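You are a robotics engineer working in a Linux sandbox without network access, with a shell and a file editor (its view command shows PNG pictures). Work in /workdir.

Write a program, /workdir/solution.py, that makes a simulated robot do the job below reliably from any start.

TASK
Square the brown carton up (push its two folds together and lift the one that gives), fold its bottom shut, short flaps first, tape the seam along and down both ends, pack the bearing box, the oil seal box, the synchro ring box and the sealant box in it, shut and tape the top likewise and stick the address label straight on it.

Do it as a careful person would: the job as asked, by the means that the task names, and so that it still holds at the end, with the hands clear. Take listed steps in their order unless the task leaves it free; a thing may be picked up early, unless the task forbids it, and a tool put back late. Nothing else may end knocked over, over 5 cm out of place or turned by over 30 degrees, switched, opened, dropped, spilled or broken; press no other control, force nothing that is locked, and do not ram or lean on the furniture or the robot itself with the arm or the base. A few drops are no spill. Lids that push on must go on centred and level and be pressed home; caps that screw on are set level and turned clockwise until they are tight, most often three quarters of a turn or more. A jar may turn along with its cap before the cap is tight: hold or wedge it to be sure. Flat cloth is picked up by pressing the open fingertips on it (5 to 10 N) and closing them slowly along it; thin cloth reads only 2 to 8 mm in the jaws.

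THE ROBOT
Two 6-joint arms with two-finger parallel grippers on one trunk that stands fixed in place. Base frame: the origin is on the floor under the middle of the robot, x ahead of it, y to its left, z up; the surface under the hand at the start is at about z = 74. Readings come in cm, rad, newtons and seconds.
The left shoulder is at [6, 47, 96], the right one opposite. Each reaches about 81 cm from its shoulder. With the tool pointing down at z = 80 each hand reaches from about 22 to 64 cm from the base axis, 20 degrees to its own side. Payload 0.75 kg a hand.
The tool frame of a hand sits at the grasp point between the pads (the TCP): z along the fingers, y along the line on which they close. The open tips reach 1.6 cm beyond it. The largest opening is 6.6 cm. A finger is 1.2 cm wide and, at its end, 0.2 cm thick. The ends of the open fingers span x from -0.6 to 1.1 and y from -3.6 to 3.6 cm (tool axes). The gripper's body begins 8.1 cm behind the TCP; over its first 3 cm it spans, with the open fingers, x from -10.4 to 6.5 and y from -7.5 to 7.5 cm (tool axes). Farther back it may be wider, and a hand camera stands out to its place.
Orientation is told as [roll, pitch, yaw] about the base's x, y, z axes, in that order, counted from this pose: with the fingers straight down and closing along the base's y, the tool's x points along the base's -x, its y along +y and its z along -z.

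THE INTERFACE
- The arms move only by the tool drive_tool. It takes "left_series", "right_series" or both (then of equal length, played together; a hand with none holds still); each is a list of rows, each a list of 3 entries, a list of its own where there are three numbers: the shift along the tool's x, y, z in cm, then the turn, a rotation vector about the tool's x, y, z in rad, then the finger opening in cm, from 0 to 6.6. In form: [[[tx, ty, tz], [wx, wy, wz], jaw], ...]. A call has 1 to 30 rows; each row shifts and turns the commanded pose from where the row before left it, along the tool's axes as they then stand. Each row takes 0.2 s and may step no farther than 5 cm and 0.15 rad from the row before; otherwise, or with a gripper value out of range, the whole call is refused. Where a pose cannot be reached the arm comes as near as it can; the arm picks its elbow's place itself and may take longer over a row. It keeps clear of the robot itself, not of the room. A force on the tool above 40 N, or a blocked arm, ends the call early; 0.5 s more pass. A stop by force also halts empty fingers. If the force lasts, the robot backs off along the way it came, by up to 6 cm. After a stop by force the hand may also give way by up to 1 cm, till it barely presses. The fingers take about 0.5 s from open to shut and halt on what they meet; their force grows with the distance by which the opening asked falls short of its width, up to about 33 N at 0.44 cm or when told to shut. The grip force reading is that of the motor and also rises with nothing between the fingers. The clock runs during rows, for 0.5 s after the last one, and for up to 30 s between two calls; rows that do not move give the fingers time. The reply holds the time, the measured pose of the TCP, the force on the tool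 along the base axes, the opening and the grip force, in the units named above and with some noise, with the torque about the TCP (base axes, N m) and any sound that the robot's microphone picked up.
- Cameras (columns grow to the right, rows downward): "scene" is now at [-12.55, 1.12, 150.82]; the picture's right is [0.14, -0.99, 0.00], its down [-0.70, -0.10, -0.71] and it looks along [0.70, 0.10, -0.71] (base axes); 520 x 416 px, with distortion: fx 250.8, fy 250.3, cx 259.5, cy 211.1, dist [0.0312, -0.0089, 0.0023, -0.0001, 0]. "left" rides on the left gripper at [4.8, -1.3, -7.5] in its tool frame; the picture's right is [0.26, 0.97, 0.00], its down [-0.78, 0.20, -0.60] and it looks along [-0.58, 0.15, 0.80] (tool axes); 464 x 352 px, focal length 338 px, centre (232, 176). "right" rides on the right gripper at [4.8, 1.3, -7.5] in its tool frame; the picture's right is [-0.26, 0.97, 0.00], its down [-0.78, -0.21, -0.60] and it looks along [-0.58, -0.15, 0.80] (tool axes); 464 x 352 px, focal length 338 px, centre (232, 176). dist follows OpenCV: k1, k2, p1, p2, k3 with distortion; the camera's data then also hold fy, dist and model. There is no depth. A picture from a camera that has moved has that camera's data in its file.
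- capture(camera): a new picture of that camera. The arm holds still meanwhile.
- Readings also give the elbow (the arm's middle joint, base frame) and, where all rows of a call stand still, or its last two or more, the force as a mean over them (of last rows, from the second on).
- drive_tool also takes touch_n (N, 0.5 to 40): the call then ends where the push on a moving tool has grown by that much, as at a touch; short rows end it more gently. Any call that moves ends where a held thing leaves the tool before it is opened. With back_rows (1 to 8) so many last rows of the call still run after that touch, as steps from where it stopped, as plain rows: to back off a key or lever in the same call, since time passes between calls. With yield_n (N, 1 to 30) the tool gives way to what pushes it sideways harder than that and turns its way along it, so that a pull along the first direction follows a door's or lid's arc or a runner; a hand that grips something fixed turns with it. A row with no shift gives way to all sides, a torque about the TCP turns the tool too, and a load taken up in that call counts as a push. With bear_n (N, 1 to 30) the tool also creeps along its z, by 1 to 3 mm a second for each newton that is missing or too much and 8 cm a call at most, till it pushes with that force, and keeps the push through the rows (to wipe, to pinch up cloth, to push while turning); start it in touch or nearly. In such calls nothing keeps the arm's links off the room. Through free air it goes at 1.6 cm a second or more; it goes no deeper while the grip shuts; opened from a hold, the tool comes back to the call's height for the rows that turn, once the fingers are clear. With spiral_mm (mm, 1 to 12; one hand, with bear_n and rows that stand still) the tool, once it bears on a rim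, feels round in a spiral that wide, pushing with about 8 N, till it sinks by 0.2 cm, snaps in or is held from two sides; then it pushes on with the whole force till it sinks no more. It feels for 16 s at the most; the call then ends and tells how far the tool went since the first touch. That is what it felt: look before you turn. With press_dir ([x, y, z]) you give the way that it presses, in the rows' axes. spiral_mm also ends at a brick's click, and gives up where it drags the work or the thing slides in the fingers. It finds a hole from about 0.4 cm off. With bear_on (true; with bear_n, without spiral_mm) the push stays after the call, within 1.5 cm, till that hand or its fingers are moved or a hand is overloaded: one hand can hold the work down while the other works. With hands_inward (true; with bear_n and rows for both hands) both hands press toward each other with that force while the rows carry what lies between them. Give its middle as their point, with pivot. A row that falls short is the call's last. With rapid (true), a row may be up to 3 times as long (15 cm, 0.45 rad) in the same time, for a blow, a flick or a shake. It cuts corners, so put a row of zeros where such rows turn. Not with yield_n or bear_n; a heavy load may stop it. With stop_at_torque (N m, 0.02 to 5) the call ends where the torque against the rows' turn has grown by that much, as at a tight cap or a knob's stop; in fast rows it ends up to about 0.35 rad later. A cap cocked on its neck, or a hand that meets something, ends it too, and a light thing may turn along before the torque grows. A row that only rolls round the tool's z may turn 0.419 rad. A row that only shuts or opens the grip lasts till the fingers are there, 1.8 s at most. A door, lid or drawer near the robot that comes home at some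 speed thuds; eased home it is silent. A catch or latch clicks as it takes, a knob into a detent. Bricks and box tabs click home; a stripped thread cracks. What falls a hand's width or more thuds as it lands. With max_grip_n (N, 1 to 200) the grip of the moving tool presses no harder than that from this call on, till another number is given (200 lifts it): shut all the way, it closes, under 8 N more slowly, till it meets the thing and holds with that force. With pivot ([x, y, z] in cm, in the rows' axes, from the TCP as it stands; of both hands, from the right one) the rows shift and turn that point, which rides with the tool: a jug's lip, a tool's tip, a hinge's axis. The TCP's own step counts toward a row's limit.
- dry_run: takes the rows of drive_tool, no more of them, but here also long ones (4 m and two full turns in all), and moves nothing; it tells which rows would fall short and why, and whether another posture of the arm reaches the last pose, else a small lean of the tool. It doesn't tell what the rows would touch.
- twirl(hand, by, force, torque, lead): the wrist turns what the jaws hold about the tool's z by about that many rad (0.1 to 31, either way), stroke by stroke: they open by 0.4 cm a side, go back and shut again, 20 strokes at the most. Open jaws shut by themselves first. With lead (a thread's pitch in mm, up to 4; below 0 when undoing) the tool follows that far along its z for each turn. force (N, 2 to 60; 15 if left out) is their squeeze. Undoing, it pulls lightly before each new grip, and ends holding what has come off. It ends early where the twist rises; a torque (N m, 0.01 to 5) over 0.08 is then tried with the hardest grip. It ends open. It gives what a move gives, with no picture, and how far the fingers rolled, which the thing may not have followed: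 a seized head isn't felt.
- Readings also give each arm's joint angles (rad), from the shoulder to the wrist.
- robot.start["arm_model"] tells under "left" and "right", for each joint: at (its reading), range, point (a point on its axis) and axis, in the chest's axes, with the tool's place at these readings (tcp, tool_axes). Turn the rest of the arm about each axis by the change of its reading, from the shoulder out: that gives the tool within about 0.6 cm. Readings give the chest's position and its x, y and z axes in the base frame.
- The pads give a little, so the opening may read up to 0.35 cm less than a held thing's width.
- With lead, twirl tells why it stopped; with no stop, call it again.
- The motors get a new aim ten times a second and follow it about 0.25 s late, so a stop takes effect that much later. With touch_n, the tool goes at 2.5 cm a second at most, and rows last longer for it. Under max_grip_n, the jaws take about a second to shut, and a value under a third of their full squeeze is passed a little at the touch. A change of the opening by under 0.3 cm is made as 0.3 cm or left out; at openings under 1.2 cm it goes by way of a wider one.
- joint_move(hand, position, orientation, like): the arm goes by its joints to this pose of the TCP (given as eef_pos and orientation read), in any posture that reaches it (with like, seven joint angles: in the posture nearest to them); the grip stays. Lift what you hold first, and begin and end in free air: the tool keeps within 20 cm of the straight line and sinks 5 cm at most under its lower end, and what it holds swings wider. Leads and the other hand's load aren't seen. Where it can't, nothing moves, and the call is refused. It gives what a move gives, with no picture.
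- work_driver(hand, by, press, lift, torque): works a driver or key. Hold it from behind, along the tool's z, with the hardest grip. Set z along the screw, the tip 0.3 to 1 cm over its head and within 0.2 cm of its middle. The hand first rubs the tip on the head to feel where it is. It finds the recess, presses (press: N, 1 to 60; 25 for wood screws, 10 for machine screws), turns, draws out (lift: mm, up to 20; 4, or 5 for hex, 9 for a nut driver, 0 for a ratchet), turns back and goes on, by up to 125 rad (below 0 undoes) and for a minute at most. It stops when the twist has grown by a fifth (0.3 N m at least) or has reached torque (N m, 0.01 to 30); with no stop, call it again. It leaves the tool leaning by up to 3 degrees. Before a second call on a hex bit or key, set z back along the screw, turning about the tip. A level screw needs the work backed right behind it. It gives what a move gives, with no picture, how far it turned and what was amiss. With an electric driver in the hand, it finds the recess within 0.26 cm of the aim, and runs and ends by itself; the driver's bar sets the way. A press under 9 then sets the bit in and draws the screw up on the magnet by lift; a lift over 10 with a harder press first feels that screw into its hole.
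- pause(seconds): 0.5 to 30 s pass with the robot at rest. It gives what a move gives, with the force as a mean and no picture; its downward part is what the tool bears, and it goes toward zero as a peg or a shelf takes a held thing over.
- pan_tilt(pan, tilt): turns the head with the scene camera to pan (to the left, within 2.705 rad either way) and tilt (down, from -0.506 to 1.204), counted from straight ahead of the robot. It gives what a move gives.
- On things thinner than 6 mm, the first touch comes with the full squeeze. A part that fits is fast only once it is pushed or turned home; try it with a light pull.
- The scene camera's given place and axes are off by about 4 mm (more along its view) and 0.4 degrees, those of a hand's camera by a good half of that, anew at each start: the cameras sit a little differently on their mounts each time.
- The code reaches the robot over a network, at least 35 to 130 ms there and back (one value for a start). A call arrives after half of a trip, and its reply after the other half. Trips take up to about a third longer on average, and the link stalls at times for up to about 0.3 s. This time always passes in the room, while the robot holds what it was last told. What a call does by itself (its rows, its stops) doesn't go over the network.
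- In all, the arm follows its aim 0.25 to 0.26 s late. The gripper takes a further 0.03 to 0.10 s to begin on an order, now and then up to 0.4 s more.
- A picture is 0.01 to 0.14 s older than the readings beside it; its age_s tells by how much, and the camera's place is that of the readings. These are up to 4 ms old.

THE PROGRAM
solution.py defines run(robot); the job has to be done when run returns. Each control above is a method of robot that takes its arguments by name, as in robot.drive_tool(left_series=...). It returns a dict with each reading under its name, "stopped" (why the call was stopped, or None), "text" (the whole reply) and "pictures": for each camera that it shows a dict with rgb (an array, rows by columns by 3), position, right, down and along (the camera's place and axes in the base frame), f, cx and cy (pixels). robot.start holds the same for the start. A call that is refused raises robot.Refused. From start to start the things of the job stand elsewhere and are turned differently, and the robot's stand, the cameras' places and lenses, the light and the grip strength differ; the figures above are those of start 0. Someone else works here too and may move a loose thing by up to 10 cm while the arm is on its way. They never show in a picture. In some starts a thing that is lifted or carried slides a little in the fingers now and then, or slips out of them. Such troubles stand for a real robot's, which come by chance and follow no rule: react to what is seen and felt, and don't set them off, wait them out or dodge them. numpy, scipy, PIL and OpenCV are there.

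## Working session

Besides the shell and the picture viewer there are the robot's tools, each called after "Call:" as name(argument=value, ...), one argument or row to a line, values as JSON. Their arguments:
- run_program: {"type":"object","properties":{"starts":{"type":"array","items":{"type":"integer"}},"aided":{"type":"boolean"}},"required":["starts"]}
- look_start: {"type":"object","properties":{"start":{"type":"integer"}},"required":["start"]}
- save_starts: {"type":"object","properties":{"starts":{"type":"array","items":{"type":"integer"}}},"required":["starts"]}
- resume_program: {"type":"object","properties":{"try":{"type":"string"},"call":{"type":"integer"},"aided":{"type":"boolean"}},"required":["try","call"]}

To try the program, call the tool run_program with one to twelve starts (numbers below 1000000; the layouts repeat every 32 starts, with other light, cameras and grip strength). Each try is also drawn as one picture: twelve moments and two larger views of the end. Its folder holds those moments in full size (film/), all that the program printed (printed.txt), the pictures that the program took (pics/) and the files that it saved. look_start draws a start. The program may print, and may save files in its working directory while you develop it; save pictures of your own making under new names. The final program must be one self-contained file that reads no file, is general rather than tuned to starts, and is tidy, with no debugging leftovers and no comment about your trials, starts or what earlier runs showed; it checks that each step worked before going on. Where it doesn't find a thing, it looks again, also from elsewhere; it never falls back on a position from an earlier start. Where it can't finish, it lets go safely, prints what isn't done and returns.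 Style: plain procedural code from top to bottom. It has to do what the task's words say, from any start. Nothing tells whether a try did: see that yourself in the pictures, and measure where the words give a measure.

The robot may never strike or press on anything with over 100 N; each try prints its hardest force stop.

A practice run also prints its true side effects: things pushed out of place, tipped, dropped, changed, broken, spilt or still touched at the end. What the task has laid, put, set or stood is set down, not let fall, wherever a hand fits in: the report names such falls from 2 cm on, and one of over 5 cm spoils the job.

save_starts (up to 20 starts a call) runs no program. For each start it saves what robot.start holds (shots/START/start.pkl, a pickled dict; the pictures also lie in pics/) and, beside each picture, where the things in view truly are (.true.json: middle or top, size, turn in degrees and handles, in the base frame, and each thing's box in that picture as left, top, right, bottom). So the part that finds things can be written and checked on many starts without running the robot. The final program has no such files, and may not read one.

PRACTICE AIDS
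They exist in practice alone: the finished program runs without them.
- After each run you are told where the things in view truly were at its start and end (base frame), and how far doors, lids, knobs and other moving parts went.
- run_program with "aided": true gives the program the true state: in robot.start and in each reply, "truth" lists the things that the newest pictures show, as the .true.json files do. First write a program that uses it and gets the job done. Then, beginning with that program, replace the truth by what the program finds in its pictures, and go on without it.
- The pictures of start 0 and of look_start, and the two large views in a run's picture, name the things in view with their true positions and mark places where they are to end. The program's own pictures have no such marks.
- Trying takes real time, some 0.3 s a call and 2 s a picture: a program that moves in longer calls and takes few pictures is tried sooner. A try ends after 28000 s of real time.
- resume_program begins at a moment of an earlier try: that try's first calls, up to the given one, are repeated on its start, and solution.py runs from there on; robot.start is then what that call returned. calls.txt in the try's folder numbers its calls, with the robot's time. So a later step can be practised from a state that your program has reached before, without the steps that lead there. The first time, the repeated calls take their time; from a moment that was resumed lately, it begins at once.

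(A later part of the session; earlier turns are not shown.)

```bash
cd /workdir; cat src/b_things.py src/c_open.py
```

```text
# ---------------------------------------------------------------- seeing the other things

# For each box: its colour and size, where it goes along the carton, and how high what it lies on there is
BOXES = {'bearing box': ('blue', (5.2, 5.2, 2.2), -6.3, 0.0),
         'oil seal box': ('yellow', (5.5, 5.5, 2.0), 0.0, 0.0),
         'synchro ring box': ('green', (5.6, 5.6, 3.0), 6.5, 0.0),
         'sealant box': ('red', (11.5, 3.4, 2.8), -3.0, 2.2)}
BOARD = (20.0, 26.0, 0.9)
LABEL_LENGTH, LABEL_WIDTH, FEEDER = 11.4, 7.6, (11.8, 12.0, 7.5)
# The tape gun's frame has its origin in the roller, x from the handle toward the roller and z along the roller.
ROLLER_RADIUS, GUN_HALF_WIDTH = 1.2, 2.9
HANDLE = cuboid((-22.8, 3.3, 0), (13.4, 2.2, 3.1))
ROLL = vec(-10.7, 6.05, 0)


def find_box(picture, name, region, floor=TABLE + BOARD[2]):
    """The middle of a box's top and its yaw, or None."""
    colour, size = BOXES[name][:2]
    mask = coloured(picture, colour)
    with_print = mask | cv2.dilate(mask, np.ones((9, 9))) & (picture['hsv'][..., 1] < 0.18)
    found = []
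    for spot in patches(picture, mask, floor + size[2] / 2, region, 3.6, 45):
        spot = (patches(picture, with_print, spot[2], (*spot[:2], size[0] / 2 + 3), 3.6, 45) + [spot])[0]
        middle, yaw, share = fit_place(picture, rigid(cuboid(size[2] / 2 * UP, size)), level(spot) + floor * UP, 0.0, 0.3,
                                       np.pi / (4 if size[0] == size[1] else 2), 0.3)
        inside, around = (middle + outline(cuboid(size[2] / 2 * UP, np.add(size, margin)), picture['position'] - middle)[0]
                          @ turn(UP, yaw).T for margin in (-0.8, 4.0))
        found.append((share + share_in(picture, with_print, inside) - 2 * share_in(picture, mask, around),
                      middle + size[2] * UP, yaw))
    best = max(found, key=lambda entry: entry[0], default=(0,))
    #D if DBGV: print(name, [(round(f[0],2), f[1][:2].round()) for f in found])
    return best[1:] if best[0] > 0.35 else None


def find_gun(picture, region):
    """The roller's middle and the axes of the gun as it lies on the table, or None."""
    def model(eye):
        return joined((outline(HANDLE - ROLL, eye), circle(2.65 * UP, 5.35), circle(2.65 * UP, 3.6),
                       circle(2.65 * UP - ROLL, ROLLER_RADIUS, 8)))

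    red, orange = coloured(picture, 'red'), coloured(picture, 'orange')
    for hub in patches(picture, red, TABLE + 5.5, region, 0, 40):
        if share_in(picture, orange, circle(hub, 4.5)[0]) > 0.5:
            middle, yaw, share = fit_place(picture, model, level(hub) + (TABLE + GUN_HALF_WIDTH) * UP, 0.0, 2.0, 0.9, 0.7)
            G = turn(UP, yaw)
            #D if DBGV: print('gun', share, share_in(picture, red, middle + (0.8 * HANDLE[-1] + 0.2 * HANDLE[-1].mean(0) - ROLL) @ G.T))
            if share > 0.25:
                return middle - G @ ROLL, G
    return None


def grip_on_gun(hold):
    """The hand's pose in the gun's frame. A hold is the TCP's distance from the roller, and how far the handle at
    the TCP and the roller lie beyond the TCP along the fingers."""
    swing = np.arcsin(np.clip((hold[2] - hold[1]) / hold[0], -0.9, 0.9))
    return vec(-hold[0], 3.3, hold[1]), (turn((0, 1, 0), swing) @ POINTING_DOWN).T


def held_gun(hold):
    """The roller's middle and the gun's axes for a hold, as the right hand stands."""
    (p, R), (grip, axes) = measured('right'), grip_on_gun(hold)
    G = R @ axes.T
    return p - G @ grip, G


def see_handle(hold):
    """The hold on the gun as the hand's camera sees it, or None."""
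    picture = look('right')
    p, R = measured('right')
    front = np.array([(x, 3.3 + y * side, z) for x in (-24.5, -16.1) for side in (-1, 1) for y, z in ((0.8, 1.55), (1.1, 1.2), (1.1, -1.2))])

    def corners(trial):
        grip, axes = grip_on_gun(trial)
        return p + trial[4] * R[:, 1] + (front - grip) @ (R @ turn(UP, trial[3]) @ axes.T).T

    red = cv2.morphologyEx(coloured(picture, 'red') & (picture['hsv'][..., 1] > 0.55), cv2.MORPH_OPEN, np.ones((9, 9)))
    rims = [rim[:, 0] for rim in cv2.findContours(red, cv2.RETR_EXTERNAL, cv2.CHAIN_APPROX_NONE)[0] if rim[..., 1].min() < 3]
    rim = max(rims, key=len, default=[])
    if len(rim) < 300:
        return None
    found, miss = fit_silhouette(picture, rim[rim.min(1) > 3][::4], corners, np.r_[hold, 0, 0], vec(1, 1, 3, 0.1, 0.2))
    #D print('   handle', found.round(2), 'miss %.1f' % miss)
    return found[:3] if miss < 3 else None


def see_held_gun(hold):
    """The hold on the gun as the scene camera sees it, edge on, and the share of its outline that is found."""
    picture = look()
    roller, G = held_gun(hold)
    edges = [outline(HANDLE, (picture['position'] - roller) @ G), line((0.8, -0.9, -2.4), (0.8, -0.9, 2.4), 8)]
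    for side in (-2.4, 2.4):
        edges += [line((0, -1.2, side), (-6, 1, side), 8), line((-7, 2, side), (-13, 1, side), 8)]
    points, pieces = joined(edges)

    def model(trial):
        roller, G = held_gun(trial)
        return roller + points @ G.T, pieces @ G.T

    return max((fit_edges(picture, model, hold + vec(0, 0, aside), vec(0.8, 0.8, 1.5), (2.5, 1.0)) for aside in (-2.5, 0, 2.5)),
               key=lambda fit: fit[1])


def see_box_closely(hand, name, top, yaw):
    """The middle of a box's top and its yaw as a hand's camera sees it from close by, or None."""
    picture = look(hand)
    colour, size = BOXES[name][:2]
    body = cuboid(-size[2] / 2 * UP, size)[-2:].reshape(-1, 3)
    corners = lambda place, margin=0.0: place[:3] + (body + margin * level(np.sign(body))) @ turn(UP, place[3]).T
    near = np.zeros(picture['rgb'].shape[:2], np.uint8)
    cv2.fillConvexPoly(near, cv2.convexHull(project(picture, corners(np.r_[top, yaw], 2.5)).astype(np.int32)), 1)
    mask = cv2.morphologyEx(coloured(picture, colour) & near, cv2.MORPH_OPEN, np.ones((5, 5)))
    if mask.sum() < 3 * pixels_per_cm(picture, top) ** 2:
        return None
    cv2.fillConvexPoly(near, cv2.convexHull(cv2.findNonZero(mask)), 2)
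    rim = np.argwhere((near == 2) & ndimage.binary_dilation(near < 2) & (cv2.dilate(mask, np.ones((5, 5))) > 0))[::4, ::-1]
    place, miss = fit_silhouette(picture, rim, corners, np.r_[top, yaw], vec(2, 2, 0.5, 0.3))
    #D if DBGV: print('close', name, place - np.r_[top, yaw], 'miss %.1f' % miss, len(rim))
    return (place[:3], place[3]) if miss < 4 else None


def find_label(picture, z, region, yaw=0.0):
    """The middle of the label, lying level at a height, and the direction of its length; or None."""
    white, face = whitish(picture), cuboid((0, 0, 0), (LABEL_LENGTH, LABEL_WIDTH, 0))[-1:]
    found = []
    for spot in patches(picture, white, z, region, 1.2, 86):
        middle, angle, share = fit_place(picture, rigid(face, 0.7), spot, yaw, 2.0, 0.7, 0.5)
        inside, around = (middle + outline(face * scale, picture['position'])[0] @ turn(UP, angle).T for scale in (0.85, 1.3))
        found.append((share + share_in(picture, white, inside) - 2 * share_in(picture, white, around), middle, heading(angle)))
    best = max(found, key=lambda entry: entry[0], default=(0,))
    #D if DBGV: print('label', [(round(f[0],2), f[1][:2].round()) for f in found])
    return best[1:] if best[0] > 0.7 else None


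def see_gun(free_hands=HANDS):
    roller, G = state['gun'] = seek('the tape gun', lambda picture: find_gun(picture, (50, -48, 30)), free_hands)
    state['obstacles']['gun'] = (roller + G @ vec(-7.4, 5.1, 0), G, (17.2, 12.6, 2 * GUN_HALF_WIDTH))
    state['obstacles']['handle'] = (roller + G @ HANDLE.mean((0, 1)), G, np.ptp(HANDLE, axis=(0, 1)))


def see_label():
    middle, along = state['label'] = seek('the label', lambda picture: find_label(picture, TABLE + FEEDER[2], (63, 6, 28)))
    state['obstacles']['feeder'] = (middle + 2.6 * along - FEEDER[2] / 2 * UP, turn(UP, bearing(along)), FEEDER)


def loose_box(picture, name):
    """The middle of a box's top and its yaw, on the board or on the table; or None."""
    found = find_box(picture, name, (44, 6, 38))
    if found and 'board' in state['obstacles'] and plan_distance(found[0], 'board') > 1:
        found = find_box(picture, name, (*found[0][:2], 10), TABLE)
    inside = found and np.abs((found[0] - state['carton']['place']) @ turn(UP, state['carton']['yaw']))[:2] < (12, 8.5)
    return None if found is None or inside.all() else found


def see_box(name):
    return seek('the ' + name, lambda picture: loose_box(picture, name))


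def see_board():
    """Find the boxes, and the board that they lie on."""
    picture = look()
    for name, (_, size, *_) in BOXES.items():
        top, yaw = loose_box(picture, name) or see_box(name)
        state['obstacles'][name] = (top - size[2] / 2 * UP, turn(UP, yaw), size)
    middle = level(np.mean([state['obstacles'][name][0] for name in BOXES], 0)) + TABLE * UP
    middle, yaw, _ = fit_place(picture, rigid(cuboid(BOARD[2] / 2 * UP, BOARD)[-1:]), middle, 0.0, 3.0, np.pi / 2)
    state['obstacles']['board'] = (middle + 2 * UP, turn(UP, yaw), BOARD[:2] + (4.0,))
    #D print('board', middle, np.degrees(yaw).round(), true_of('order board'))


def survey():
    """Take the arms out of view and find everything."""
    for hand in HANDS:
        park(hand)
    turn_head(HEAD_PAN)
    calibrate()
    state['carton'] = dict.fromkeys(FLAP_NAMES + ('lower',), 0.0)
    state['carton'].update(walls=2.0, attitude=LYING, place=vec(43, -22, TABLE), yaw=-1.5)
    note_carton(seek('the carton', lambda picture: find_carton(picture, {}, 20.0, 0.75)))
    see_gun()
    see_label()
    see_board()
    #D print('gun', state['obstacles']['gun'][0], 'label', state['label'][0], 'work place', free_place())


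# ---------------------------------------------------------------- the work place

NEIGHBOURS = ('board', 'feeder', 'gun', 'handle')
WORK_Y, WORK_YAW = -11.0, 0.06
BOARD_SHIFT = 3.9


def free_place(packing=False):
    """Where the carton stands clear of its neighbours, with room for the tape gun behind it: as near as may be to
    where both hands reach it well or, for packing, farther to the right."""
    wanted = 1.5 * free_place()[1] - 4.5 if packing else WORK_Y
    places = np.array([(np.interp(y, (-16, WORK_Y), (39, 41.2)), y, TABLE)
                       for y in wanted + vec(*sorted(np.arange(-20, 20, 0.5), key=abs))])
    rim = np.array([(x, y, 0) for x in np.arange(-12, 13, 2) for y in (-8, 0, 8)] + [(17.5, y, 0) for y in (-2, 2.5)])
    room = plan_distance(places[:, None] + rim, *NEIGHBOURS).min(1)
    return places[np.minimum(room, 2.0).argmax()]


def slide_board(shift):
    """Slide the board with the left fingertips, set on it between the boxes."""
    middle = level(state['obstacles']['board'][0]) + (TABLE + BOARD[2]) * UP
    spots = middle + np.array([(x, y, 0) for x in np.arange(-4, 4.1, 0.5) for y in np.arange(-3, 8.1, 0.5)])
    spot = spots[(np.minimum(plan_distance(spots, *BOXES), 3.0) - 0.3 * np.abs(spots - middle) @ (1, 0.1, 0)).argmax()]
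    p, R = tip_at(spot, tilted(unit(level(spot - SHOULDER['left'])), 0.1))
    travel('left', (p + 8 * UP, R, 0.0))
    p = p + feel_table('left', (p, R), (5.0, 3.0, 1.5)) * UP
    press_down('left', 2.2)
    start = level(measured('left')[0]) + p[2] * UP
    steer('left', [(start + share * shift, R) for share in (0.4, 0.7, 0.9, 1, 1)], 4, [UP])
    #D rep('board slid from %s' % start, 'left')
    restart('left', measured('left'))
    move(left=shifted('left', 9 * UP))
    park('left')
    see_board()


def make_way():
    """Where the board takes up the work place, slide it aside a little, by less than would put it out of place."""
    middle, axes, _ = state['obstacles']['board']
    if middle[1] - np.abs(axes[1, :2]) @ BOARD[:2] / 2 < WORK_Y + 6:
        for _ in range(3):
            shift = middle + vec(0, BOARD_SHIFT, 0) - state['obstacles']['board'][0]
            if shift[1] > 1.2 or np.linalg.norm(state['obstacles']['board'][0] - middle) > BOARD_SHIFT + 0.5:
                slide_board(shift)
        #D print('work place', free_place())


# ---------------------------------------------------------------- squaring the carton up
# The tube lies on a long wall. A is the fold at its left end, u points from A along that wall, and the
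# short walls stand at the wall angle; the other fold, C, is the upper right corner.

HOOK = 5.0


def tube_pose(aside=0.0):
    """A point of fold A, so far aside from its middle; also u and the wall angle."""
    carton = state['carton']
    u, angle = heading(carton['yaw']), np.radians(carton['walls'])
    return carton['place'] - (LENGTH + WIDTH * np.cos(angle)) / 2 * u + aside * np.cross(UP, u), u, angle


def tube_corner(A, u, angle):
    return A + (LENGTH + WIDTH * np.cos(angle)) * u + (CARD + WIDTH * np.sin(angle)) * UP


def expect_tube(shift, degrees):
    A, u, _ = tube_pose()
    expect_carton(place=level(A + tube_corner(A, u, np.radians(degrees))) / 2 + shift * u + TABLE * UP, walls=degrees)


def backstop(point, u, tilt=0.33):
    """The left hand, shut, with the front edge of its tips over a point; it leans aside where its reach needs that."""
    poses = [tip_at(point - 0.6 * u, turn(u, lean) @ tilted(u, tilt + lean / 5), 0.0) for lean in np.arange(0, 0.5, 0.05)]
    return next((pose for pose in poses if slack('left', *pose[:2]) > 0.05), poses[-1])


def hook(point, u, tilt=0.3, finger=1):
    """The right hand, open along the tube, with its outer (1) or inner (-1) fingertip at a point."""
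    R = frame(-UP * np.cos(tilt) - u * np.sin(tilt), -u)
    return tip_at(point + finger * HOOK / 2 * R[:, 1], R, HOOK)


def best_room():
    """The shift of the flat carton, and the line to push along, that leave both hands most room at the folds.
    The right arm pushes hard enough only close to its shoulder."""
    A, u, _ = tube_pose()
    v, span = np.cross(UP, u), LENGTH + WIDTH
    shifts = np.array([(x, y, 0) for x in np.arange(-14, 12.1, 0.5) for y in np.arange(-14, 14.1, 0.5)])
    rim = shifts[:, None] + [A + a * span * u + b * 12.6 * v for a in np.linspace(0, 1, 9) for b in np.linspace(-1, 1, 7)]
    from_shoulder = lambda hand, points: np.linalg.norm(level(points - SHOULDER[hand]), axis=1)
    ways = []
    for aside in (0.0, -3.5, 3.5):
        fold = A + shifts + aside * v
        room = np.min([plan_distance(rim, *NEIGHBOURS).min(1) + 0.5, rim[..., 0].min(1) - 18.5, 70 - rim[..., 0].max(1),
                       rim[..., 0].mean(1) - 35, 59.5 - from_shoulder('left', fold - 7 * u - 4 * v),
                       0.4 * (47 - from_shoulder('right', fold + span * u)),
                       plan_distance(fold - 2 * u, *NEIGHBOURS), plan_distance(fold + (span + 5) * u, 'gun', 'handle')], 0)
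        merit = np.minimum(room, 2.0) - 0.03 * np.linalg.norm(shifts, axis=1) - 0.5 * shifts.any(1) - 0.03 * abs(aside)
        ways.append((merit.max(), aside, merit.argmax()))
    #D print('room', [(round(w[0], 1), w[1], shifts[w[2]][:2]) for w in ways])
    return shifts[max(ways)[2]], max(ways)[1]


def make_room():
    """Slide the flat carton, with the right fingertips on it, to where it is best opened; returns the line to push along."""
    for _ in range(3):
        shift, aside = best_room()
        if np.linalg.norm(shift) < 1.1:
            break
        A, u, _ = tube_pose()
        p, R = tip_at(A + 18.5 * u + 1.2 * UP, frame(-UP, -u))
        p, R = max(((p, turn(UP, angle) @ R) for angle in (0, np.pi / 2, -np.pi / 2)), key=lambda pose: slack('right', *pose))
        travel('right', (p + 6 * UP, R, HOOK))
        p = p + feel_table('right', (p, R)) * UP
        move(4, right=(p + shift * (1 + 1.2 / np.linalg.norm(shift)) - 0.8 * UP, R))
        #D brief('dragged by %s' % shift, 'right'); rep('', 'right')
        restart('right', measured('right'))
        move(right=shifted('right', 8 * UP))
        expect_carton(place=state['carton']['place'] + shift)
        see_carton(HANDS)
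    return aside


def hook_tip():
    return tip('right') - HOOK / 2 * measured('right')[1][:, 1]


def squeeze(C, u, height):
    """Push the folds together, with the edge of each fingertip as high as its crease, and lift the right fold.
    Tells whether the walls have parted, which brings the folds closer."""
    up = height + 0.3
    for _ in range(6):
        move(5, right=[hook(C + out * u + up * UP, u) for out in (2.2, -0.9)])
        miss = (hook_tip() - C)[2] - height
        #D print('   touch', ((hook_tip() - C) @ u).round(2), ((hook_tip() - C)[2]).round(2))
        if abs(miss) < 0.09:
            break
        up -= 0.85 * miss
    spans, backing = [], tip('left')
    for lift, push in ((0.0, 3.5), (1.0, 5.0), (2.5, 5.0), (4.5, 5.0), (7.8, 4.5)):
        pose = hook(C + ((hook_tip() - C) @ u - push) * u + (up + lift) * UP, u)
        if move(3, right=pose):
            move(3, right=pose)
        spans.append(np.linalg.norm(hook_tip() - tip('left')))
        #D brief('  lift %.1f span %.2f left %.1f' % (lift, spans[-1], (backing - tip('left')) @ u))
        if spans[0] < LENGTH + WIDTH - 2 or spans[0] - spans[-1] > 1 + 0.3 * lift or (backing - tip('left')) @ u > 3.5:
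            return False
    return spans[-2] - spans[-1] > 0.35


def pry(A, u, aside):
    """Squeeze the flat carton at one height after another, till it opens."""
    table = TABLE + feel_table('right', hook(level(tube_corner(*tube_pose(aside))) + TABLE * UP + 1.5 * u, u))
    for tries, (height, tilt) in enumerate(((0.85, 0.33), (0.75, 0.4), (0.97, 0.33), (0.8, 0.26), (0.65, 0.48))):
        move(6, left=backstop(A - 0.35 * UP, u, tilt))
        press_down('left', 0.5 + 0.3 * min(tries, 2))
        if tries:
            see_carton()
        C = level(tube_corner(*tube_pose(aside))) + table * UP
        if squeeze(C, u, height):
            return
        move(6, right=[hook(C - 2.5 * u + 1.6 * UP, u), hook(C + 2 * u + 2.0 * UP, u)])
    raise Again('the folds do not part')


def raise_tube(A, u, degrees):
    """Swing the walls on past upright, the left hand backing fold A and shoving the tube clear of the board."""
    shove = max(s for s in np.arange(0, 13.0) if s == 0 or slack('left', *backstop(A + (s + 2.4) * u, u, 0.5)[:2]) > 0.03)
    #D print('shove', shove)
    for least, push, share in ((42, 3, 0), (55, 1.5, 0), (58, 1, 0.5), (64, 0.5, 1), (77, 0.5, 1), (90, 0.5, 1), (102, 0.5, 1)):
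        angle, fold = np.radians(max(least, degrees)), A + shove * share * u
        high = least > 50
        on_wall = fold + 2.5 * high * (np.cos(angle) * u + np.sin(angle) * UP) + 0.6 * u
        poses = dict(left=backstop(on_wall, u, np.interp(least, (42, 55, 77), (0.33, 0.55, 0.85))),
                     right=hook(tube_corner(level(fold) + TABLE * UP, u, angle) - push * u - 0.6 * UP, u))
        if move(6, **poses):
            move(4, **poses)
        correct('right', [u], 0.5)
        correct('left', [] if high else [UP], 0.5)
        #D brief('raise %.0f' % least, *HANDS)
    expect_tube((tip('left') - tube_pose()[0]) @ u + 1.2, 105)
    see_carton(walls=(2, 135))
    need(state['carton']['walls'] > 90, 'the carton does not rise')


def crease_tube(aside):
    """Press the tube over to its stop, so that it springs back square."""
    A, u, angle = tube_pose(aside)
    on_top = lambda a, depth, tilt=-0.12: hook(tube_corner(A, u, a) - (HOOK + 0.3) * u + (CARD - depth) * UP, u, tilt, -1)
    move(4, right=on_top(angle + 0.1, 0.8, 0.15))
    #D brief('pressed', *HANDS)
    withdraw('left', *(up * UP - back * u for up, back in ((3.5, 4), (15, 16), (24, 24))))
    move(6, right=[on_top(a, 0.8) for a in np.linspace(angle + 0.1, np.radians(130), 4)[1:]])
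    for degrees in (133, 136, 139, 142):
        height = tip('right')[2]
        stopped = move(6, right=on_top(np.radians(degrees), 0.8))
        #D brief('over %d' % degrees, 'right')
        if stopped or height - tip('right')[2] < 0.2 and degrees > 133:
            break
    move(6, right=[on_top(a, d) for a, d in zip(np.radians([130, 120, 110, 100, 92]), (0.6, 0.5, 0.3, 0, -0.5))])
    move(8, right=shifted('right', 7 * UP))
    #D brief('free')
    expect_tube(3.0, 86)


def square_up():
    see_carton(HANDS, walls=(2, 110))
    flat = state['carton']['walls'] < 12
    aside = make_room() if flat else 0.0
    A, u, angle = tube_pose(aside)
    C = tube_corner(A, u, angle)
    travel('left', backstop(A - 0.9 * u + 6 * UP, u))
    travel('right', hook(C + 1.5 * u + 5 * UP, u))
    confirm_carton()
    A = A - 0.6 * u + feel_table('left', backstop(A - 0.9 * u, u)) * UP
    if flat:
        pry(A, u, aside)
    else:
        steer('right', [hook(C + 1.5 * u - depth * UP, u) for depth in (0.0, 0.8)])
    raise_tube(A + (tip('left') - A) @ u * u + 0.6 * u, u, np.degrees(angle))
    crease_tube(aside)
    see_carton(HANDS, walls=(2, 110))
    need(state['carton']['walls'] > 70, 'the carton springs back')
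```

```bash
cd /workdir; cat src/d_flaps.py
```

```text
# ---------------------------------------------------------------- standing the carton up and turning it over
# A standing carton is given by its middle and by f, the level direction of its length, away from the robot.

SQUARE = (72, 108)
HOLDING = (-4, 2.1)


def pinch_flap(pose, approach, opening=5.0):
    """Come up to a flap's edge with the right hand and take hold of it."""
    p, R = pose
    travel('right', (p + approach, R, opening))
    confirm_carton()
    steer('right', [(p + 0.7 * approach, R), pose])
    set_jaw('right', 0)
    #D rep('pinch', 'right')


def lower_carton():
    """Let the carton, which hangs in the right hand about 1.5 cm over the table, down till it stands, and let go."""
    correct('right')
    p, R = state['goal']['right']
    feel_table('right', (p - 1.5 * UP, R), (0.8,))
    #D brief('down', 'right')
    set_jaw('right', 4.0)
    move(right=shifted('right', 7 * UP))


def standing_up(skew):
    """Poses that come up to the lying tube's upper bottom flap, so far askew, and stand the tube at the work place."""
    A, u, angle = tube_pose()
    v, reach, place = np.cross(UP, u), HEIGHT / 2 + FLAP, free_place()
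    axes = lambda share: tilted(v, 1.3 * (1 - share), -np.pi / 2) @ turn((0, 1, 0), skew)
    grip = (WIDTH * np.sin(angle) + 1.5 * CARD) * UP + WIDTH * np.cos(angle) * u - (2 * reach - 1.9) * v
    edge, turning = A + LENGTH / 2 * u + reach * v, place - vec(1, 7, 0)
    route = [(edge + grip - 6.5 * axes(0)[:, 2], axes(0))]
    for share in np.linspace(0, 1, 7):
        pivot = edge + share * (turning - (WIDTH / 2 + CARD) * v - edge) + 1.5 * min(1, 2 * share) * UP
        route.append((pivot + turn(-u, share * np.pi / 2) @ grip, axes(share)))
    p, R = route[-1]
    for share in np.linspace(0, 1, 7)[1:]:
        Q = turn(UP, min(1, 1.2 * share) * (WORK_YAW - np.pi / 2 - bearing(v)))
        route.append((turning + share ** 4 * (place - turning) + Q @ (p - turning), Q @ R))
    return route


def stand_up():
    """Take the square tube by its upper bottom flap and stand it on its top flaps at the work place."""
    park('left')
    see_carton(HANDS, walls=(60, 110))
    lying = state['carton']
    skew = max((0, -0.2, 0.2, -0.4, 0.4, -0.6), key=lambda skew: min(comfort('right', standing_up(skew)), 0.15) - 0.05 * abs(skew))
    route = standing_up(skew)
    #D print('skew', skew, comfort('right', route).round(2))
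    pinch_flap(route[1], route[0][0] - route[1][0])
    move(10, right=route[2:])
    lower_carton()
    expect_carton(attitude=STANDING, place=free_place(), yaw=WORK_YAW, walls=90)
    park('right')
    confirm_attitude(lying)
    see_carton(HANDS, walls=SQUARE)


def clamping(hand, middle, f, out, ahead, up, roll):
    """An open hand, level, with its fingertips so far out from a long wall of the standing carton."""
    toward = -SIDE[hand] * np.cross(UP, f)
    R = frame(toward, np.cross(UP, toward)) @ turn(UP, -SIDE[hand] * np.radians(roll)) @ turn((0, 1, 0), 0.07)
    return tip_at(middle + (1.3 + up) * UP + (ahead - 3.3) * f - (WIDTH / 2 + CARD + out) * toward, R, OPEN)


def tip_on_end():
    """Lift the carton between both hands and set it on its far end, with the open top toward the robot."""
    def both(speed, *place):
        move(speed, **{hand: clamping(hand, middle, f, *place) for hand in HANDS})
        for hand in HANDS:
            correct(hand, [np.cross(UP, f)], 0.7)
        #D brief(str(place), *HANDS)

    see_carton(HANDS)
    (middle, f), standing = carton_pose(), state['carton']
    ahead = np.clip(49.5 - middle[0], 5, 10)
    for hand in HANDS:
        travel(hand, clamping(hand, middle, f, 4, 0, 6, 0))
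    confirm_carton()
    both(10, 3, 0, 0, 0)
    both(10, 0.3, 0, 0, 0)
    state['trim']['left'][:3] -= 1.5 * f
    state['trim']['right'][:3] -= 0.7 * f
    both(5, -3, 0, 0, 0)
    for place in ((0, 4, 0), (0, 8, 0), (ahead / 2, 8, 45), (ahead, 6, 90)):
        both(8, -3, *place)
    for up in (2, -0.3, -1.0):
        both(5, -3, ahead, up, 90)
    for hand in HANDS:
        state['trim'][hand] *= 0.5
    both(5, 0, ahead, 0, 90)
    both(8, 4, ahead, 1.5, 90)
    both(12, 4, ahead, 16, 90)
    expect_carton(attitude=ON_END, place=state['carton']['place'] + (ahead - 4) * f, lower=90, **dict.fromkeys(FLAP_NAMES, 0))
    confirm_attitude(standing)
    see_carton(HANDS)


def set_upright():
    """Take the carton, which stands on its end, by its right flap and roll it on to its bottom."""
    see_carton(HANDS)
    (middle, f), on_end = carton_pose(), state['carton']
    n, place = np.cross(UP, f), np.maximum(free_place(packing=True), (0, -24, 0))
    R = tilted(f, 1.22)
    grip = middle - (HEIGHT / 2 + FLAP - 1.9) * f - (WIDTH + CARD) / 2 * n
    pinch_flap((grip, R), -7 * R[:, 2])
    edge = level(middle) + (HEIGHT / 2 + CARD) * f + TABLE * UP
    route = []
    for share in np.linspace(0, 1, 7)[1:]:
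        Q = turn(UP, -share * bearing(f)) @ turn(n, share * np.pi / 2)
        pivot = edge + share * (place - (LENGTH / 2 + CARD) * heading(0) - edge) + 1.5 * min(1, 3 * share) * UP
        route.append((pivot + Q @ (grip - edge), Q @ R))
    move(10, right=route)
    lower_carton()
    expect_carton(attitude=STANDING, place=place, yaw=0.0)
    confirm_attitude(on_end)
    see_carton(HANDS)


def slide_carton(place):
    """Take the open carton by its right flap and slide it to a place."""
    middle, f = carton_pose()
    R, fold = tilted(f, 0.0), np.radians(state['carton']['right'])
    upright = -(WIDTH + CARD) / 2 * np.cross(UP, f) + (HEIGHT / 2 + FLAP - 3.0) * UP
    pinch_flap((middle + upright + 5 * np.sin(fold) * np.cross(UP, f), R), 8 * UP, OPEN)
    Q = turn(UP, WORK_YAW - bearing(f))
    steer('right', [(level(place) + middle[2] * UP + Q @ upright + 5 * np.sin(fold / 2) * np.cross(UP, f), Q @ R)] * 2, 6)
    set_jaw('right', 5.0)
    move(right=shifted('right', 8 * UP))
    expect_carton(place=place, yaw=WORK_YAW)


def shove_carton(way, distance):
    """Push the shut carton by a wall, with the two open fingertips of the right hand."""
    middle, f = carton_pose()
    wall = middle - (abs(way @ f) * (LENGTH - WIDTH) / 2 + WIDTH / 2 + CARD + 0.6) * way
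    R = max((tilted(way, tilt, roll) for tilt in (0.3, 0.2, 0.12, 0.05) for roll in (0, np.pi)),
            key=lambda R: min(slack('right', *tip_at(wall - 3 * way + HEIGHT * UP, R)), 0.1))
    at = lambda along, up: tip_at(wall + along * way + up * UP, R, OPEN)
    travel('right', at(-3, HEIGHT))
    confirm_carton()
    steer('right', [at(-3, 6), at(-2.5, 0)] + [at(along, 0) for along in np.linspace(0, distance, 4)])
    move(right=[at(distance - 3, 0), at(distance - 3, HEIGHT)])
    expect_carton(place=state['carton']['place'] + distance * way)
    park('right')
    see_carton()


# ---------------------------------------------------------------- folding the flaps

def on_long_flap(hand, middle, f, degrees, press, along, lead=2.3, radius=FLAP):
    """Shut fingers lying over a long flap's edge (or, with no lead, on its face) at a fold angle. Far out,
    the left ones lie askew for reach."""
    out, angle = SIDE[hand] * np.cross(UP, f), np.radians(degrees)
    R = tilted(-out, 1.1) @ turn((1, 0, 0), -0.2 * (hand == 'left' and along > 0))
    edge = (middle + along * f + (WIDTH / 2 - radius * np.sin(angle) + CARD * np.cos(angle)) * out
            + (HEIGHT / 2 + radius * np.cos(angle) + CARD * np.sin(angle) - press) * UP)
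    return tip_at(edge + lead * (R[:, 2] - 0.3 * R[:, 0]) - 0.6 * R[:, 0], R, 0.0)


def crease_short_flap(name):
    """Push a short flap far in, so that it springs back only part of the way. The left hand pins the left wall,
    and the push begins near that wall, as it would shear the carton farther out."""
    middle, f = carton_pose()
    end, n = 1 if name == 'far' else -1, np.cross(UP, f)
    pin = lambda press: on_long_flap('left', middle, f, state['carton']['left'], press, -6.5 * end)
    hinge = middle + end * (LENGTH / 2) * f + (HEIGHT / 2 - CARD) * UP

    def at(inward, up):
        tilt = np.interp(up, (6, 8), (0.45, 0.62)) if name == 'far' else np.interp(up, (-2, 3, 9, 12), (0.28, 0.42, 0.42, 0.2))
        aside = np.interp(up, (-0.5, 3.6), (0.5, 4.3))
        return tip_at(hinge - end * inward * f + aside * n + up * UP, tilted(end * f, tilt, end * np.pi / 2), 0.0)

    travel('left', pin(-4.5))
    travel('right', at(-2.6, 10.2))
    confirm_carton()
    steer('left', [pin(-2.5), pin(-1.2)])
    state['trim']['left'][:3] += 0.6 * n
    steer('left', [pin(1.8), pin(1.8)], 5, [UP])
    steer('right', [at(-2.6, 9.3), at(-2.6, 8.3)], 12)
    #D brief('out', *HANDS)
    for inward, up in ((-2.4, 6.6), (0, 6.2), (1.8, 5.2), (3.2, 3.9), (4.2, 2.5), (4.7, 1), (4.6, -0.7), (4.2, -2.2), (4.1, -2.6)):
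        steer('right', [at(inward, up)])
        #D if up in (5.2, 2.5): brief('in', 'right')
        if tip('right')[2] > hinge[2] + up + 2.0:
            break
    #D brief('deep', *HANDS)
    deep = tip('right')[2] < hinge[2] - 0.5
    state['trim']['right'][2] = 0
    move(right=[shifted('right', (4 - up) * UP), at(5.5, 12)] if deep else shifted('right', (11 - up) * UP))
    move(left=pin(-4.5))
    need(deep, 'the %s short flap does not go in' % name)
    expect_carton(**{name: 60})


def tuck_short_flaps():
    """Hold both short flaps down with the open right hand while the left folds its long flap over them."""
    middle, f = carton_pose()
    start = state['carton']['left']
    top = middle + HEIGHT / 2 * UP
    holding = lambda up, far: tip_at(top + far * f - 1.6 * np.cross(UP, f) + up * UP - 3.45 * R[:, 1], R, OPEN)
    for askew in np.arange(0.1, 0.41, 0.03):
        R = tilted(heading(bearing(f) + askew), 0.62, np.pi / 2)
        if 0 < joints_for('right', *holding(-1.5, 5.2)[:2])[5] < 3.0:
            break
    left = lambda degrees, press: on_long_flap('left', middle, f, degrees, press, 6.5)
    travel('left', left(start, -4.5))
    travel('right', holding(12, 5.7))
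    confirm_carton()
    steer('left', [left(start, -2.5), left(start, -1.2)])
    state['trim']['left'][:3] += 0.6 * np.cross(UP, f)
    steer('left', [left(start, 1.8), left(min(start, -2), 1.8)], 5, [UP])
    steer('right', [holding(8, 5.8), holding(5.5, 5.8)])
    steer('right', [holding(1.5, 5.4), holding(-0.3, 5.2)], 5)
    bear_down('right', holding(-0.5, 5.2))
    #D brief('hold', *HANDS)
    move(5, left=[left(a, 2) for a in np.linspace(start, 50, 5)[1:]])
    #D brief('left', *HANDS)
    move(8, right=holding(16, 5))
    move(5, left=[pose for pose in (left(a, 2) for a in (65, 73, 80, 85, 90)) if slack('left', *pose[:2]) > 0.02] or left(55, 2))
    #D brief('down', *HANDS)
    move(8, left=[left(70, 0), left(55, -2), left(45, -5)])
    expect_carton(left=42, far=87, near=84)


def close_long_flaps():
    """Fold the right long flap while the left hand steadies the carton by the other, just clear of its way. Then
    fold the left one, whose finger ends holding both."""
    middle, f = carton_pose()
    start, ajar = state['carton']['right'], np.clip(state['carton']['left'], 30, 46)
    steadying = lambda degrees, press: on_long_flap('left', middle, f, degrees, press, HOLDING[0], 1.0)
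    left = lambda degrees, press: on_long_flap('left', middle, f, degrees, press, *HOLDING)
    right = lambda degrees, press, *face: on_long_flap('right', middle, f, degrees, press, 4, *face)
    travel('left', steadying(ajar, -4.5))
    travel('right', right(start, -5))
    confirm_carton()
    steer('left', [steadying(ajar, -3), steadying(ajar, -2)])
    steer('right', [right(start, -3), right(start, -1.5)])
    move(5, left=[steadying(ajar, 0), steadying(ajar + 4, 0.9)], right=[right(start, 0), right(start, 1.5)])
    #D brief('steady', *HANDS)
    move(5, right=[right(a, 2, 2.0) for a in np.linspace(start, 90, 7)[1:]])
    #D brief('right', *HANDS)
    move(8, right=[right(70, 0, 2.0), right(55, -2, 2.0), right(50, -4.5), right(47, -4, 0, 5.7)])
    move(5, right=[right(a, press, 0, 5.7) for a, press in ((47, 0.5), (60, 1.2), (75, 1.5), (90, 1.5))])
    #D brief('face', *HANDS)
    steer('left', [steadying(ajar, -2.5), left(ajar, -2)])
    move(5, left=[left(a, press) for a, press in ((ajar, 1), (50, 2), (60, 2), (75, 2.5), (90, 4))])
    #D brief('both', *HANDS)
    move(8, right=right(90, -8, 0, 5))
    press_down('left')
    #D brief('held', 'left')
    expect_carton(left=88, right=88, far=90, near=90)


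def see_flaps(**short_flaps):
    park('right')
    if state['carton']['left'] < 60:
        short_flaps['far'] = (-15, 90)
    see_carton(HANDS, walls=SQUARE, left=(-40, 90), right=(-40, 90), **short_flaps)
    return state['carton']


def off_work_place():
    carton = state['carton']
    return np.linalg.norm(carton['place'] - free_place()) > 2.5 or abs(carton['yaw'] - WORK_YAW) > 0.11


def fold_flaps():
    """Shut the upper flaps, the short ones first; the left hand stays on the long ones."""
    see_flaps()
    for _ in range(2):
        if off_work_place() and state['carton']['right'] < 25:
            slide_carton(free_place())
            see_flaps()
    if state['carton']['left'] < 25:
        for name in ('far', 'near'):
            if state['carton'][name] < 40:
                crease_short_flap(name)
                need(see_flaps()[name] > 40, 'the %s short flap does not stay folded' % name)
        tuck_short_flaps()
        carton = see_flaps(near=(55, 90))
        need(carton['left'] > 25 and min(carton['far'], carton['near']) > 70, 'the short flaps do not stay under the long one')
    close_long_flaps()
    see_carton(right=(30, 90))
    need(state['carton']['right'] > 70, 'the long flaps do not stay shut')
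    expect_carton(right=88)
```

```bash
cd /workdir; cat src/e_tape.py
```

```text
# ---------------------------------------------------------------- taping
# state['hold'] tells how the right hand holds the gun, see grip_on_gun, and state['roller error'] how far
# the roller has been felt to lie ahead of where that puts it.

FLAT_HOLD = vec(18.4, -0.7, -0.7)


def with_gun(roller, G, *jaw):
    grip, axes = grip_on_gun(state['hold'])
    return (roller + G @ grip, G @ axes) + jaw


def gun_tipped(degrees, lift=0.0):
    """The hand's pose with the gun tipped up on its roller end by so much, and drawn in from its place meanwhile."""
    roller, G = state['gun']
    angle, share = np.radians(degrees), min(1.0, degrees / 48)
    H = turn(UP, -share * bearing(G[:, 0])) @ G @ turn((0, 1, 0), angle) @ turn((1, 0, 0), angle)
    roller = roller + share * vec(50 - roller[0], max(-0.5 * (45 + roller[1]), -47 - roller[1]), 0)
    rest = 1.3 * np.sqrt(1 - H[2, 2] ** 2) - GUN_HALF_WIDTH + lift
    return with_gun(roller + rest * UP + GUN_HALF_WIDTH * H[:, 2], H)


def gun_over(along, up, lean=10, aside=0.0):
    """The hand's pose with the roller so far along and over the seam, and the gun leaning toward the robot."""
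    (middle, f), angle = carton_pose(), np.radians(lean)
    x, y = f * np.sin(angle) - UP * np.cos(angle), f * np.cos(angle) + UP * np.sin(angle)
    roller = middle + along * f + (HEIGHT / 2 + CARD + up) * UP + aside * np.cross(UP, f) - state['roller error'] * y
    return with_gun(roller, np.stack([x, y, np.cross(x, y)], 1))


def carry_gun(poses, speed=8.0, pressing=()):
    for pose in poses:
        steer('right', [pose], speed, pressing)
        need(gap('right') > 1.5, 'the tape gun is not in the hand')


def watch_gun():
    """Follow the gun where it slides or swings between the pads."""
    seen = see_handle(state['hold'] + state['handle bias'])
    if seen is not None:
        state['hold'] = seen - state['handle bias']


def lay_gun_down():
    """Tip the gun, which is reared up over its place, back on to its side and let go."""
    steer('right', [gun_tipped(degrees, 0.3) for degrees in (48, 36, 24, 12, 0)])
    set_jaw('right', 5.5)
    move(right=shifted('right', 12 * UP))
    #D print('gun back', true_of('red tape gun'))


def take_gun():
    """Grip the handle and rear the gun up on its roller, so that it doesn't swing down between the pads."""
    state.update({'hold': FLAT_HOLD, 'handle bias': np.zeros(3), 'roller error': 0.0})
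    see_gun(['right'])
    travel('right', gun_tipped(0, 11) + (5.5,))
    before = state['gun']
    see_gun(['right'])
    need(np.linalg.norm(state['gun'][0] - before[0]) < 1.5, 'the tape gun has been moved')
    if np.linalg.norm(state['gun'][0] - state.setdefault('gun home', state['gun'])[0]) > 3.5:
        state['gun home'] = state['gun']
    if np.linalg.norm(state['goal']['right'][0] - gun_tipped(0, 11)[0]) > 3:
        travel('right', gun_tipped(0, 11))
    steer('right', [gun_tipped(0, lift) for lift in (6, 4, 1.5, 0)])
    set_jaw('right', 0)
    need(1.5 < gap('right') < 2.7, 'the hand has missed the tape gun')
    carry_gun([gun_tipped(degrees) for degrees in (12, 24, 36, 48)])
    watch_gun()
    if state['hold'][1] > 1.3 and state.setdefault('regrips', 0) < 2:
        state['regrips'] += 1
        state['hold'][2] = state['hold'][1]
        lay_gun_down()
        raise Again('the tape gun has slid in the fingers')
    carry_gun([gun_tipped(58, 4), gun_over(9, 0, 10, -24), gun_over(14.5, -2, 10, -14)], 12)
    watch_gun()
    hold, share = see_held_gun(state['hold'])
    if share > 0.2:
        state.update({'hold': hold, 'handle bias': state['hold'] - hold})
    #D print('hold', hold, 'share %.2f' % share, 'bias', state['handle bias']); tape_st('hover')


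def put_gun_back():
    state['gun'] = state['gun home']
    move(10, right=[gun_over(-12, 2, 30, -18), gun_over(2, 1, 20, -28), gun_tipped(48, 5)])
    correct('right')
    state['handle bias'] = vec(0, 0.5, 0.5)
    watch_gun()
    steer('right', [gun_tipped(48, 2)])
    state['hold'][2] = state['hold'][1]
    lay_gun_down()


def roll(*places, pressing=()):
    """Take the roller through places, as gun_over has them; tells whether tape was heard to come off the roll."""
    state['heard'] = ''
    carry_gun([gun_over(*place) for place in places], 5, pressing)
    #D DBG['tape'] = DBG.get('tape', '') + ' %.0f,%.0f%s%s' % (*places[-1][:2], '+' * ('rip' in state['heard']), 'SNAP' * ('snap' in state['heard']))
    return 'rip' in state['heard']


def twist():
    """How far the roller trails, as the gun twists between the pads and forces them apart."""
    return np.clip(11 * (gap('right') - state['loose']), 0, 3.7)


def tape_wall(end, course):
    """Press the roller on the far (1) or near (-1) wall till the tape sticks, and roll it along a course of heights
    and leans. Returns how far along the carton the roller is aimed, and how far it seemed to be at the touch."""
    middle, f = carton_pose()
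    push = lambda: twist() * (end > 0) + end * (measured('right')[0] - state['goal']['right'][0]) @ f
    for along in np.arange(12.2, 6.5, -0.6):
        if roll((end * along, *course[0]), pressing=[f]) or push() > (3.8 if end > 0 else 1.8):
            break
        stand_firm('left')
    touch = (held_gun(state['hold'])[0] - middle) @ f + twist()
    #D tape_st('wall')
    along -= 0.3
    for place in course[1:]:
        along -= 0.4 * (push() < (1.8 if end > 0 else 0.6))
        roll((end * along, *place), pressing=[f])
        stand_firm('left')
    #D tape_st('on')
    return end * along, touch


def tape_top(stops):
    """Roll along the seam with the gun's weight on the roller, and with more where no tape comes off."""
    for along in stops:
        if not roll((along, ROLLER_RADIUS, top_lean(along)), pressing=[UP]) and twist() < 1.5:
            state['trim']['right'][2] = max(-2.0, state['trim']['right'][2] - 0.4)
        if along + twist() < -10.4:
            break
    #D tape_st('top')


def top_lean(along):
    return np.interp(along, (-10, 3, 9.5), (28, 21, 14))


def lay_tape():
    """Roll tape up the far wall, along the seam and down the near wall, while the left hand holds the carton.
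    The roller leaves the carton at the edges, as the tape bridges a short way."""
    middle, f = carton_pose()
    n = np.cross(UP, f)
    roll((14.3, -4, 9, -6), (14, -4.6, 8), (13.4, -4.6, 7), (12.8, -4.6, 7))
    state['loose'] = gap('right')
    #D tape_st('beside')
    along, touch = tape_wall(1, [(up, 7) for up in (-4.6, -3.4, -2.2, -1.0)])
    roll((along + 0.7, 0.1, 7), pressing=[f])
    state['roller error'] = np.clip(LENGTH / 2 + ROLLER_RADIUS + 0.15 - touch, -1.5, 1.5)
    #D print('roller error %.1f' % state['roller error'])
    roll((12.2, 1.0, 8), pressing=[f])
    roll((11.5, 2.6, 10), (9.6, 2.4, 13))
    #D tape_st('over')
    state['trim']['right'][2] = 0
    tape_top((9.3, 7.6, 5.5, 3.3, 1))
    beside = lambda up: tip_at(middle - 3 * f + 5.8 * n + (HEIGHT / 2 + CARD + up) * UP, tilted(-n, 1.2))
    move(6, left=[shifted('left', 8 * UP), beside(7)])
    state['trim']['left'][:3] = 0
    steer('left', [beside(3), beside(1.5)], 5)
    steer('left', [beside(0)], 5, [UP])
    press_down('left', 2.8)
    stand_firm('left')
    tape_top((-1.3, -3.7, -6.1, -8.4, -10.2, -11.2, -12.2, -13.2, -14.0))
    state['trim']['right'][2] += 1.0
    roll((-11.3, 2.2, 28), pressing=[UP])
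    state['trim']['right'][2] = 1.5
    lean = next((lean for lean in (68, 65, 62, 59) if slack('right', *gun_over(-12, -2, lean)) > 0.06), 56)
    roll((-13.5, 2, 40), (-14, 0.5, 52), (-14, -0.5, lean))
    sag = twist() * 1.3
    roll((-13.6, sag - 2, lean), (-12.9, sag - 2, lean))
    #D tape_st('lean %d' % lean)
    along, _ = tape_wall(-1, [(sag - down, min(lean, most)) for down, most in ((2, 68), (3, 66), (4, 63), (4.8, 58))])
    state['heard'] = ''
    for lean in (49, 40, 31, 23):
        if 'snap' not in state['heard']:
            roll((along + 0.3, -4.6, lean), pressing=[f])
    roll((-15, -4.5, 30), (-16.5, -4, 32, -4), (-16.5, -2, 35, -12))
    #D tape_st('away')


def tape_on(picture, points, across):
    """For points on the carton, whether they are more orange than the card on either side."""
    middle, left, right = (sample(picture['chroma'], project(picture, points + side * across)).sum(1) for side in (0, 5, -5))
    return middle - np.minimum(left, right) > 0.2


def seam_taped(picture):
    """The share of the seam that tape covers."""
    middle, f = carton_pose()
    n, seam = np.cross(UP, f), middle + (HEIGHT / 2 + CARD) * UP + np.linspace(-10.4, 10.4, 27)[:, None] * f
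    return min(tape_on(picture, seam + side * n, n).mean() for side in (-0.6, 0.6))


def check_tape():
    """See that the tape covers the seam and reaches down both ends."""
    picture = look()
    carton = find_carton(picture, {})
    need(carton, 'the flaps have come open')
    note_carton(carton)
    middle, f = carton_pose()
    n, top = np.cross(UP, f), middle + (HEIGHT / 2 + CARD) * UP
    tail = lambda end: top + end * (LENGTH / 2 + CARD) * f - np.linspace(0.8, 3.0, 6)[:, None] * UP
    share = lambda end: max(tape_on(picture, tail(end) + side * n, n).mean() for side in (-1.2, 0, 1.2))
    #D print('tape seam %.2f near %.2f' % (seam_taped(picture), share(-1)))
    need(seam_taped(picture) > 0.9, 'the tape does not cover the seam')
    need(share(-1) > 0.8, 'the tape does not reach down the near end')
    travel('right', viewing('right', top + 19 * f - 14 * n + 5 * UP, tail(1)[-1]) + (OPEN,))
    picture = look('right')
    #D print('far tail %.2f' % share(1)); mark()
    need(share(1) > 0.6, 'the tape does not reach down the far end')


def hold_taped_flaps():
    """Put the left hand back on flaps that some tape keeps shut already."""
    holding = lambda press: on_long_flap('left', *carton_pose(), 90, press, *HOLDING)
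    travel('left', holding(-5))
    confirm_carton()
    steer('left', [holding(-2.5), holding(-0.5)], 5, [UP])
    press_down('left')


def shut_and_tape():
    for hand in HANDS * bool(state['carton']['right'] > 80):
        park(hand)
    if state['carton']['right'] > 80 and seam_taped(look()) > 0.25:
        hold_taped_flaps()
    else:
        fold_flaps()
    persist(take_gun, hands=['right'])
    lay_tape()
    put_gun_back()
    move(8, left=shifted('left', 10 * UP))
    for hand in HANDS:
        park(hand)
    check_tape()
```

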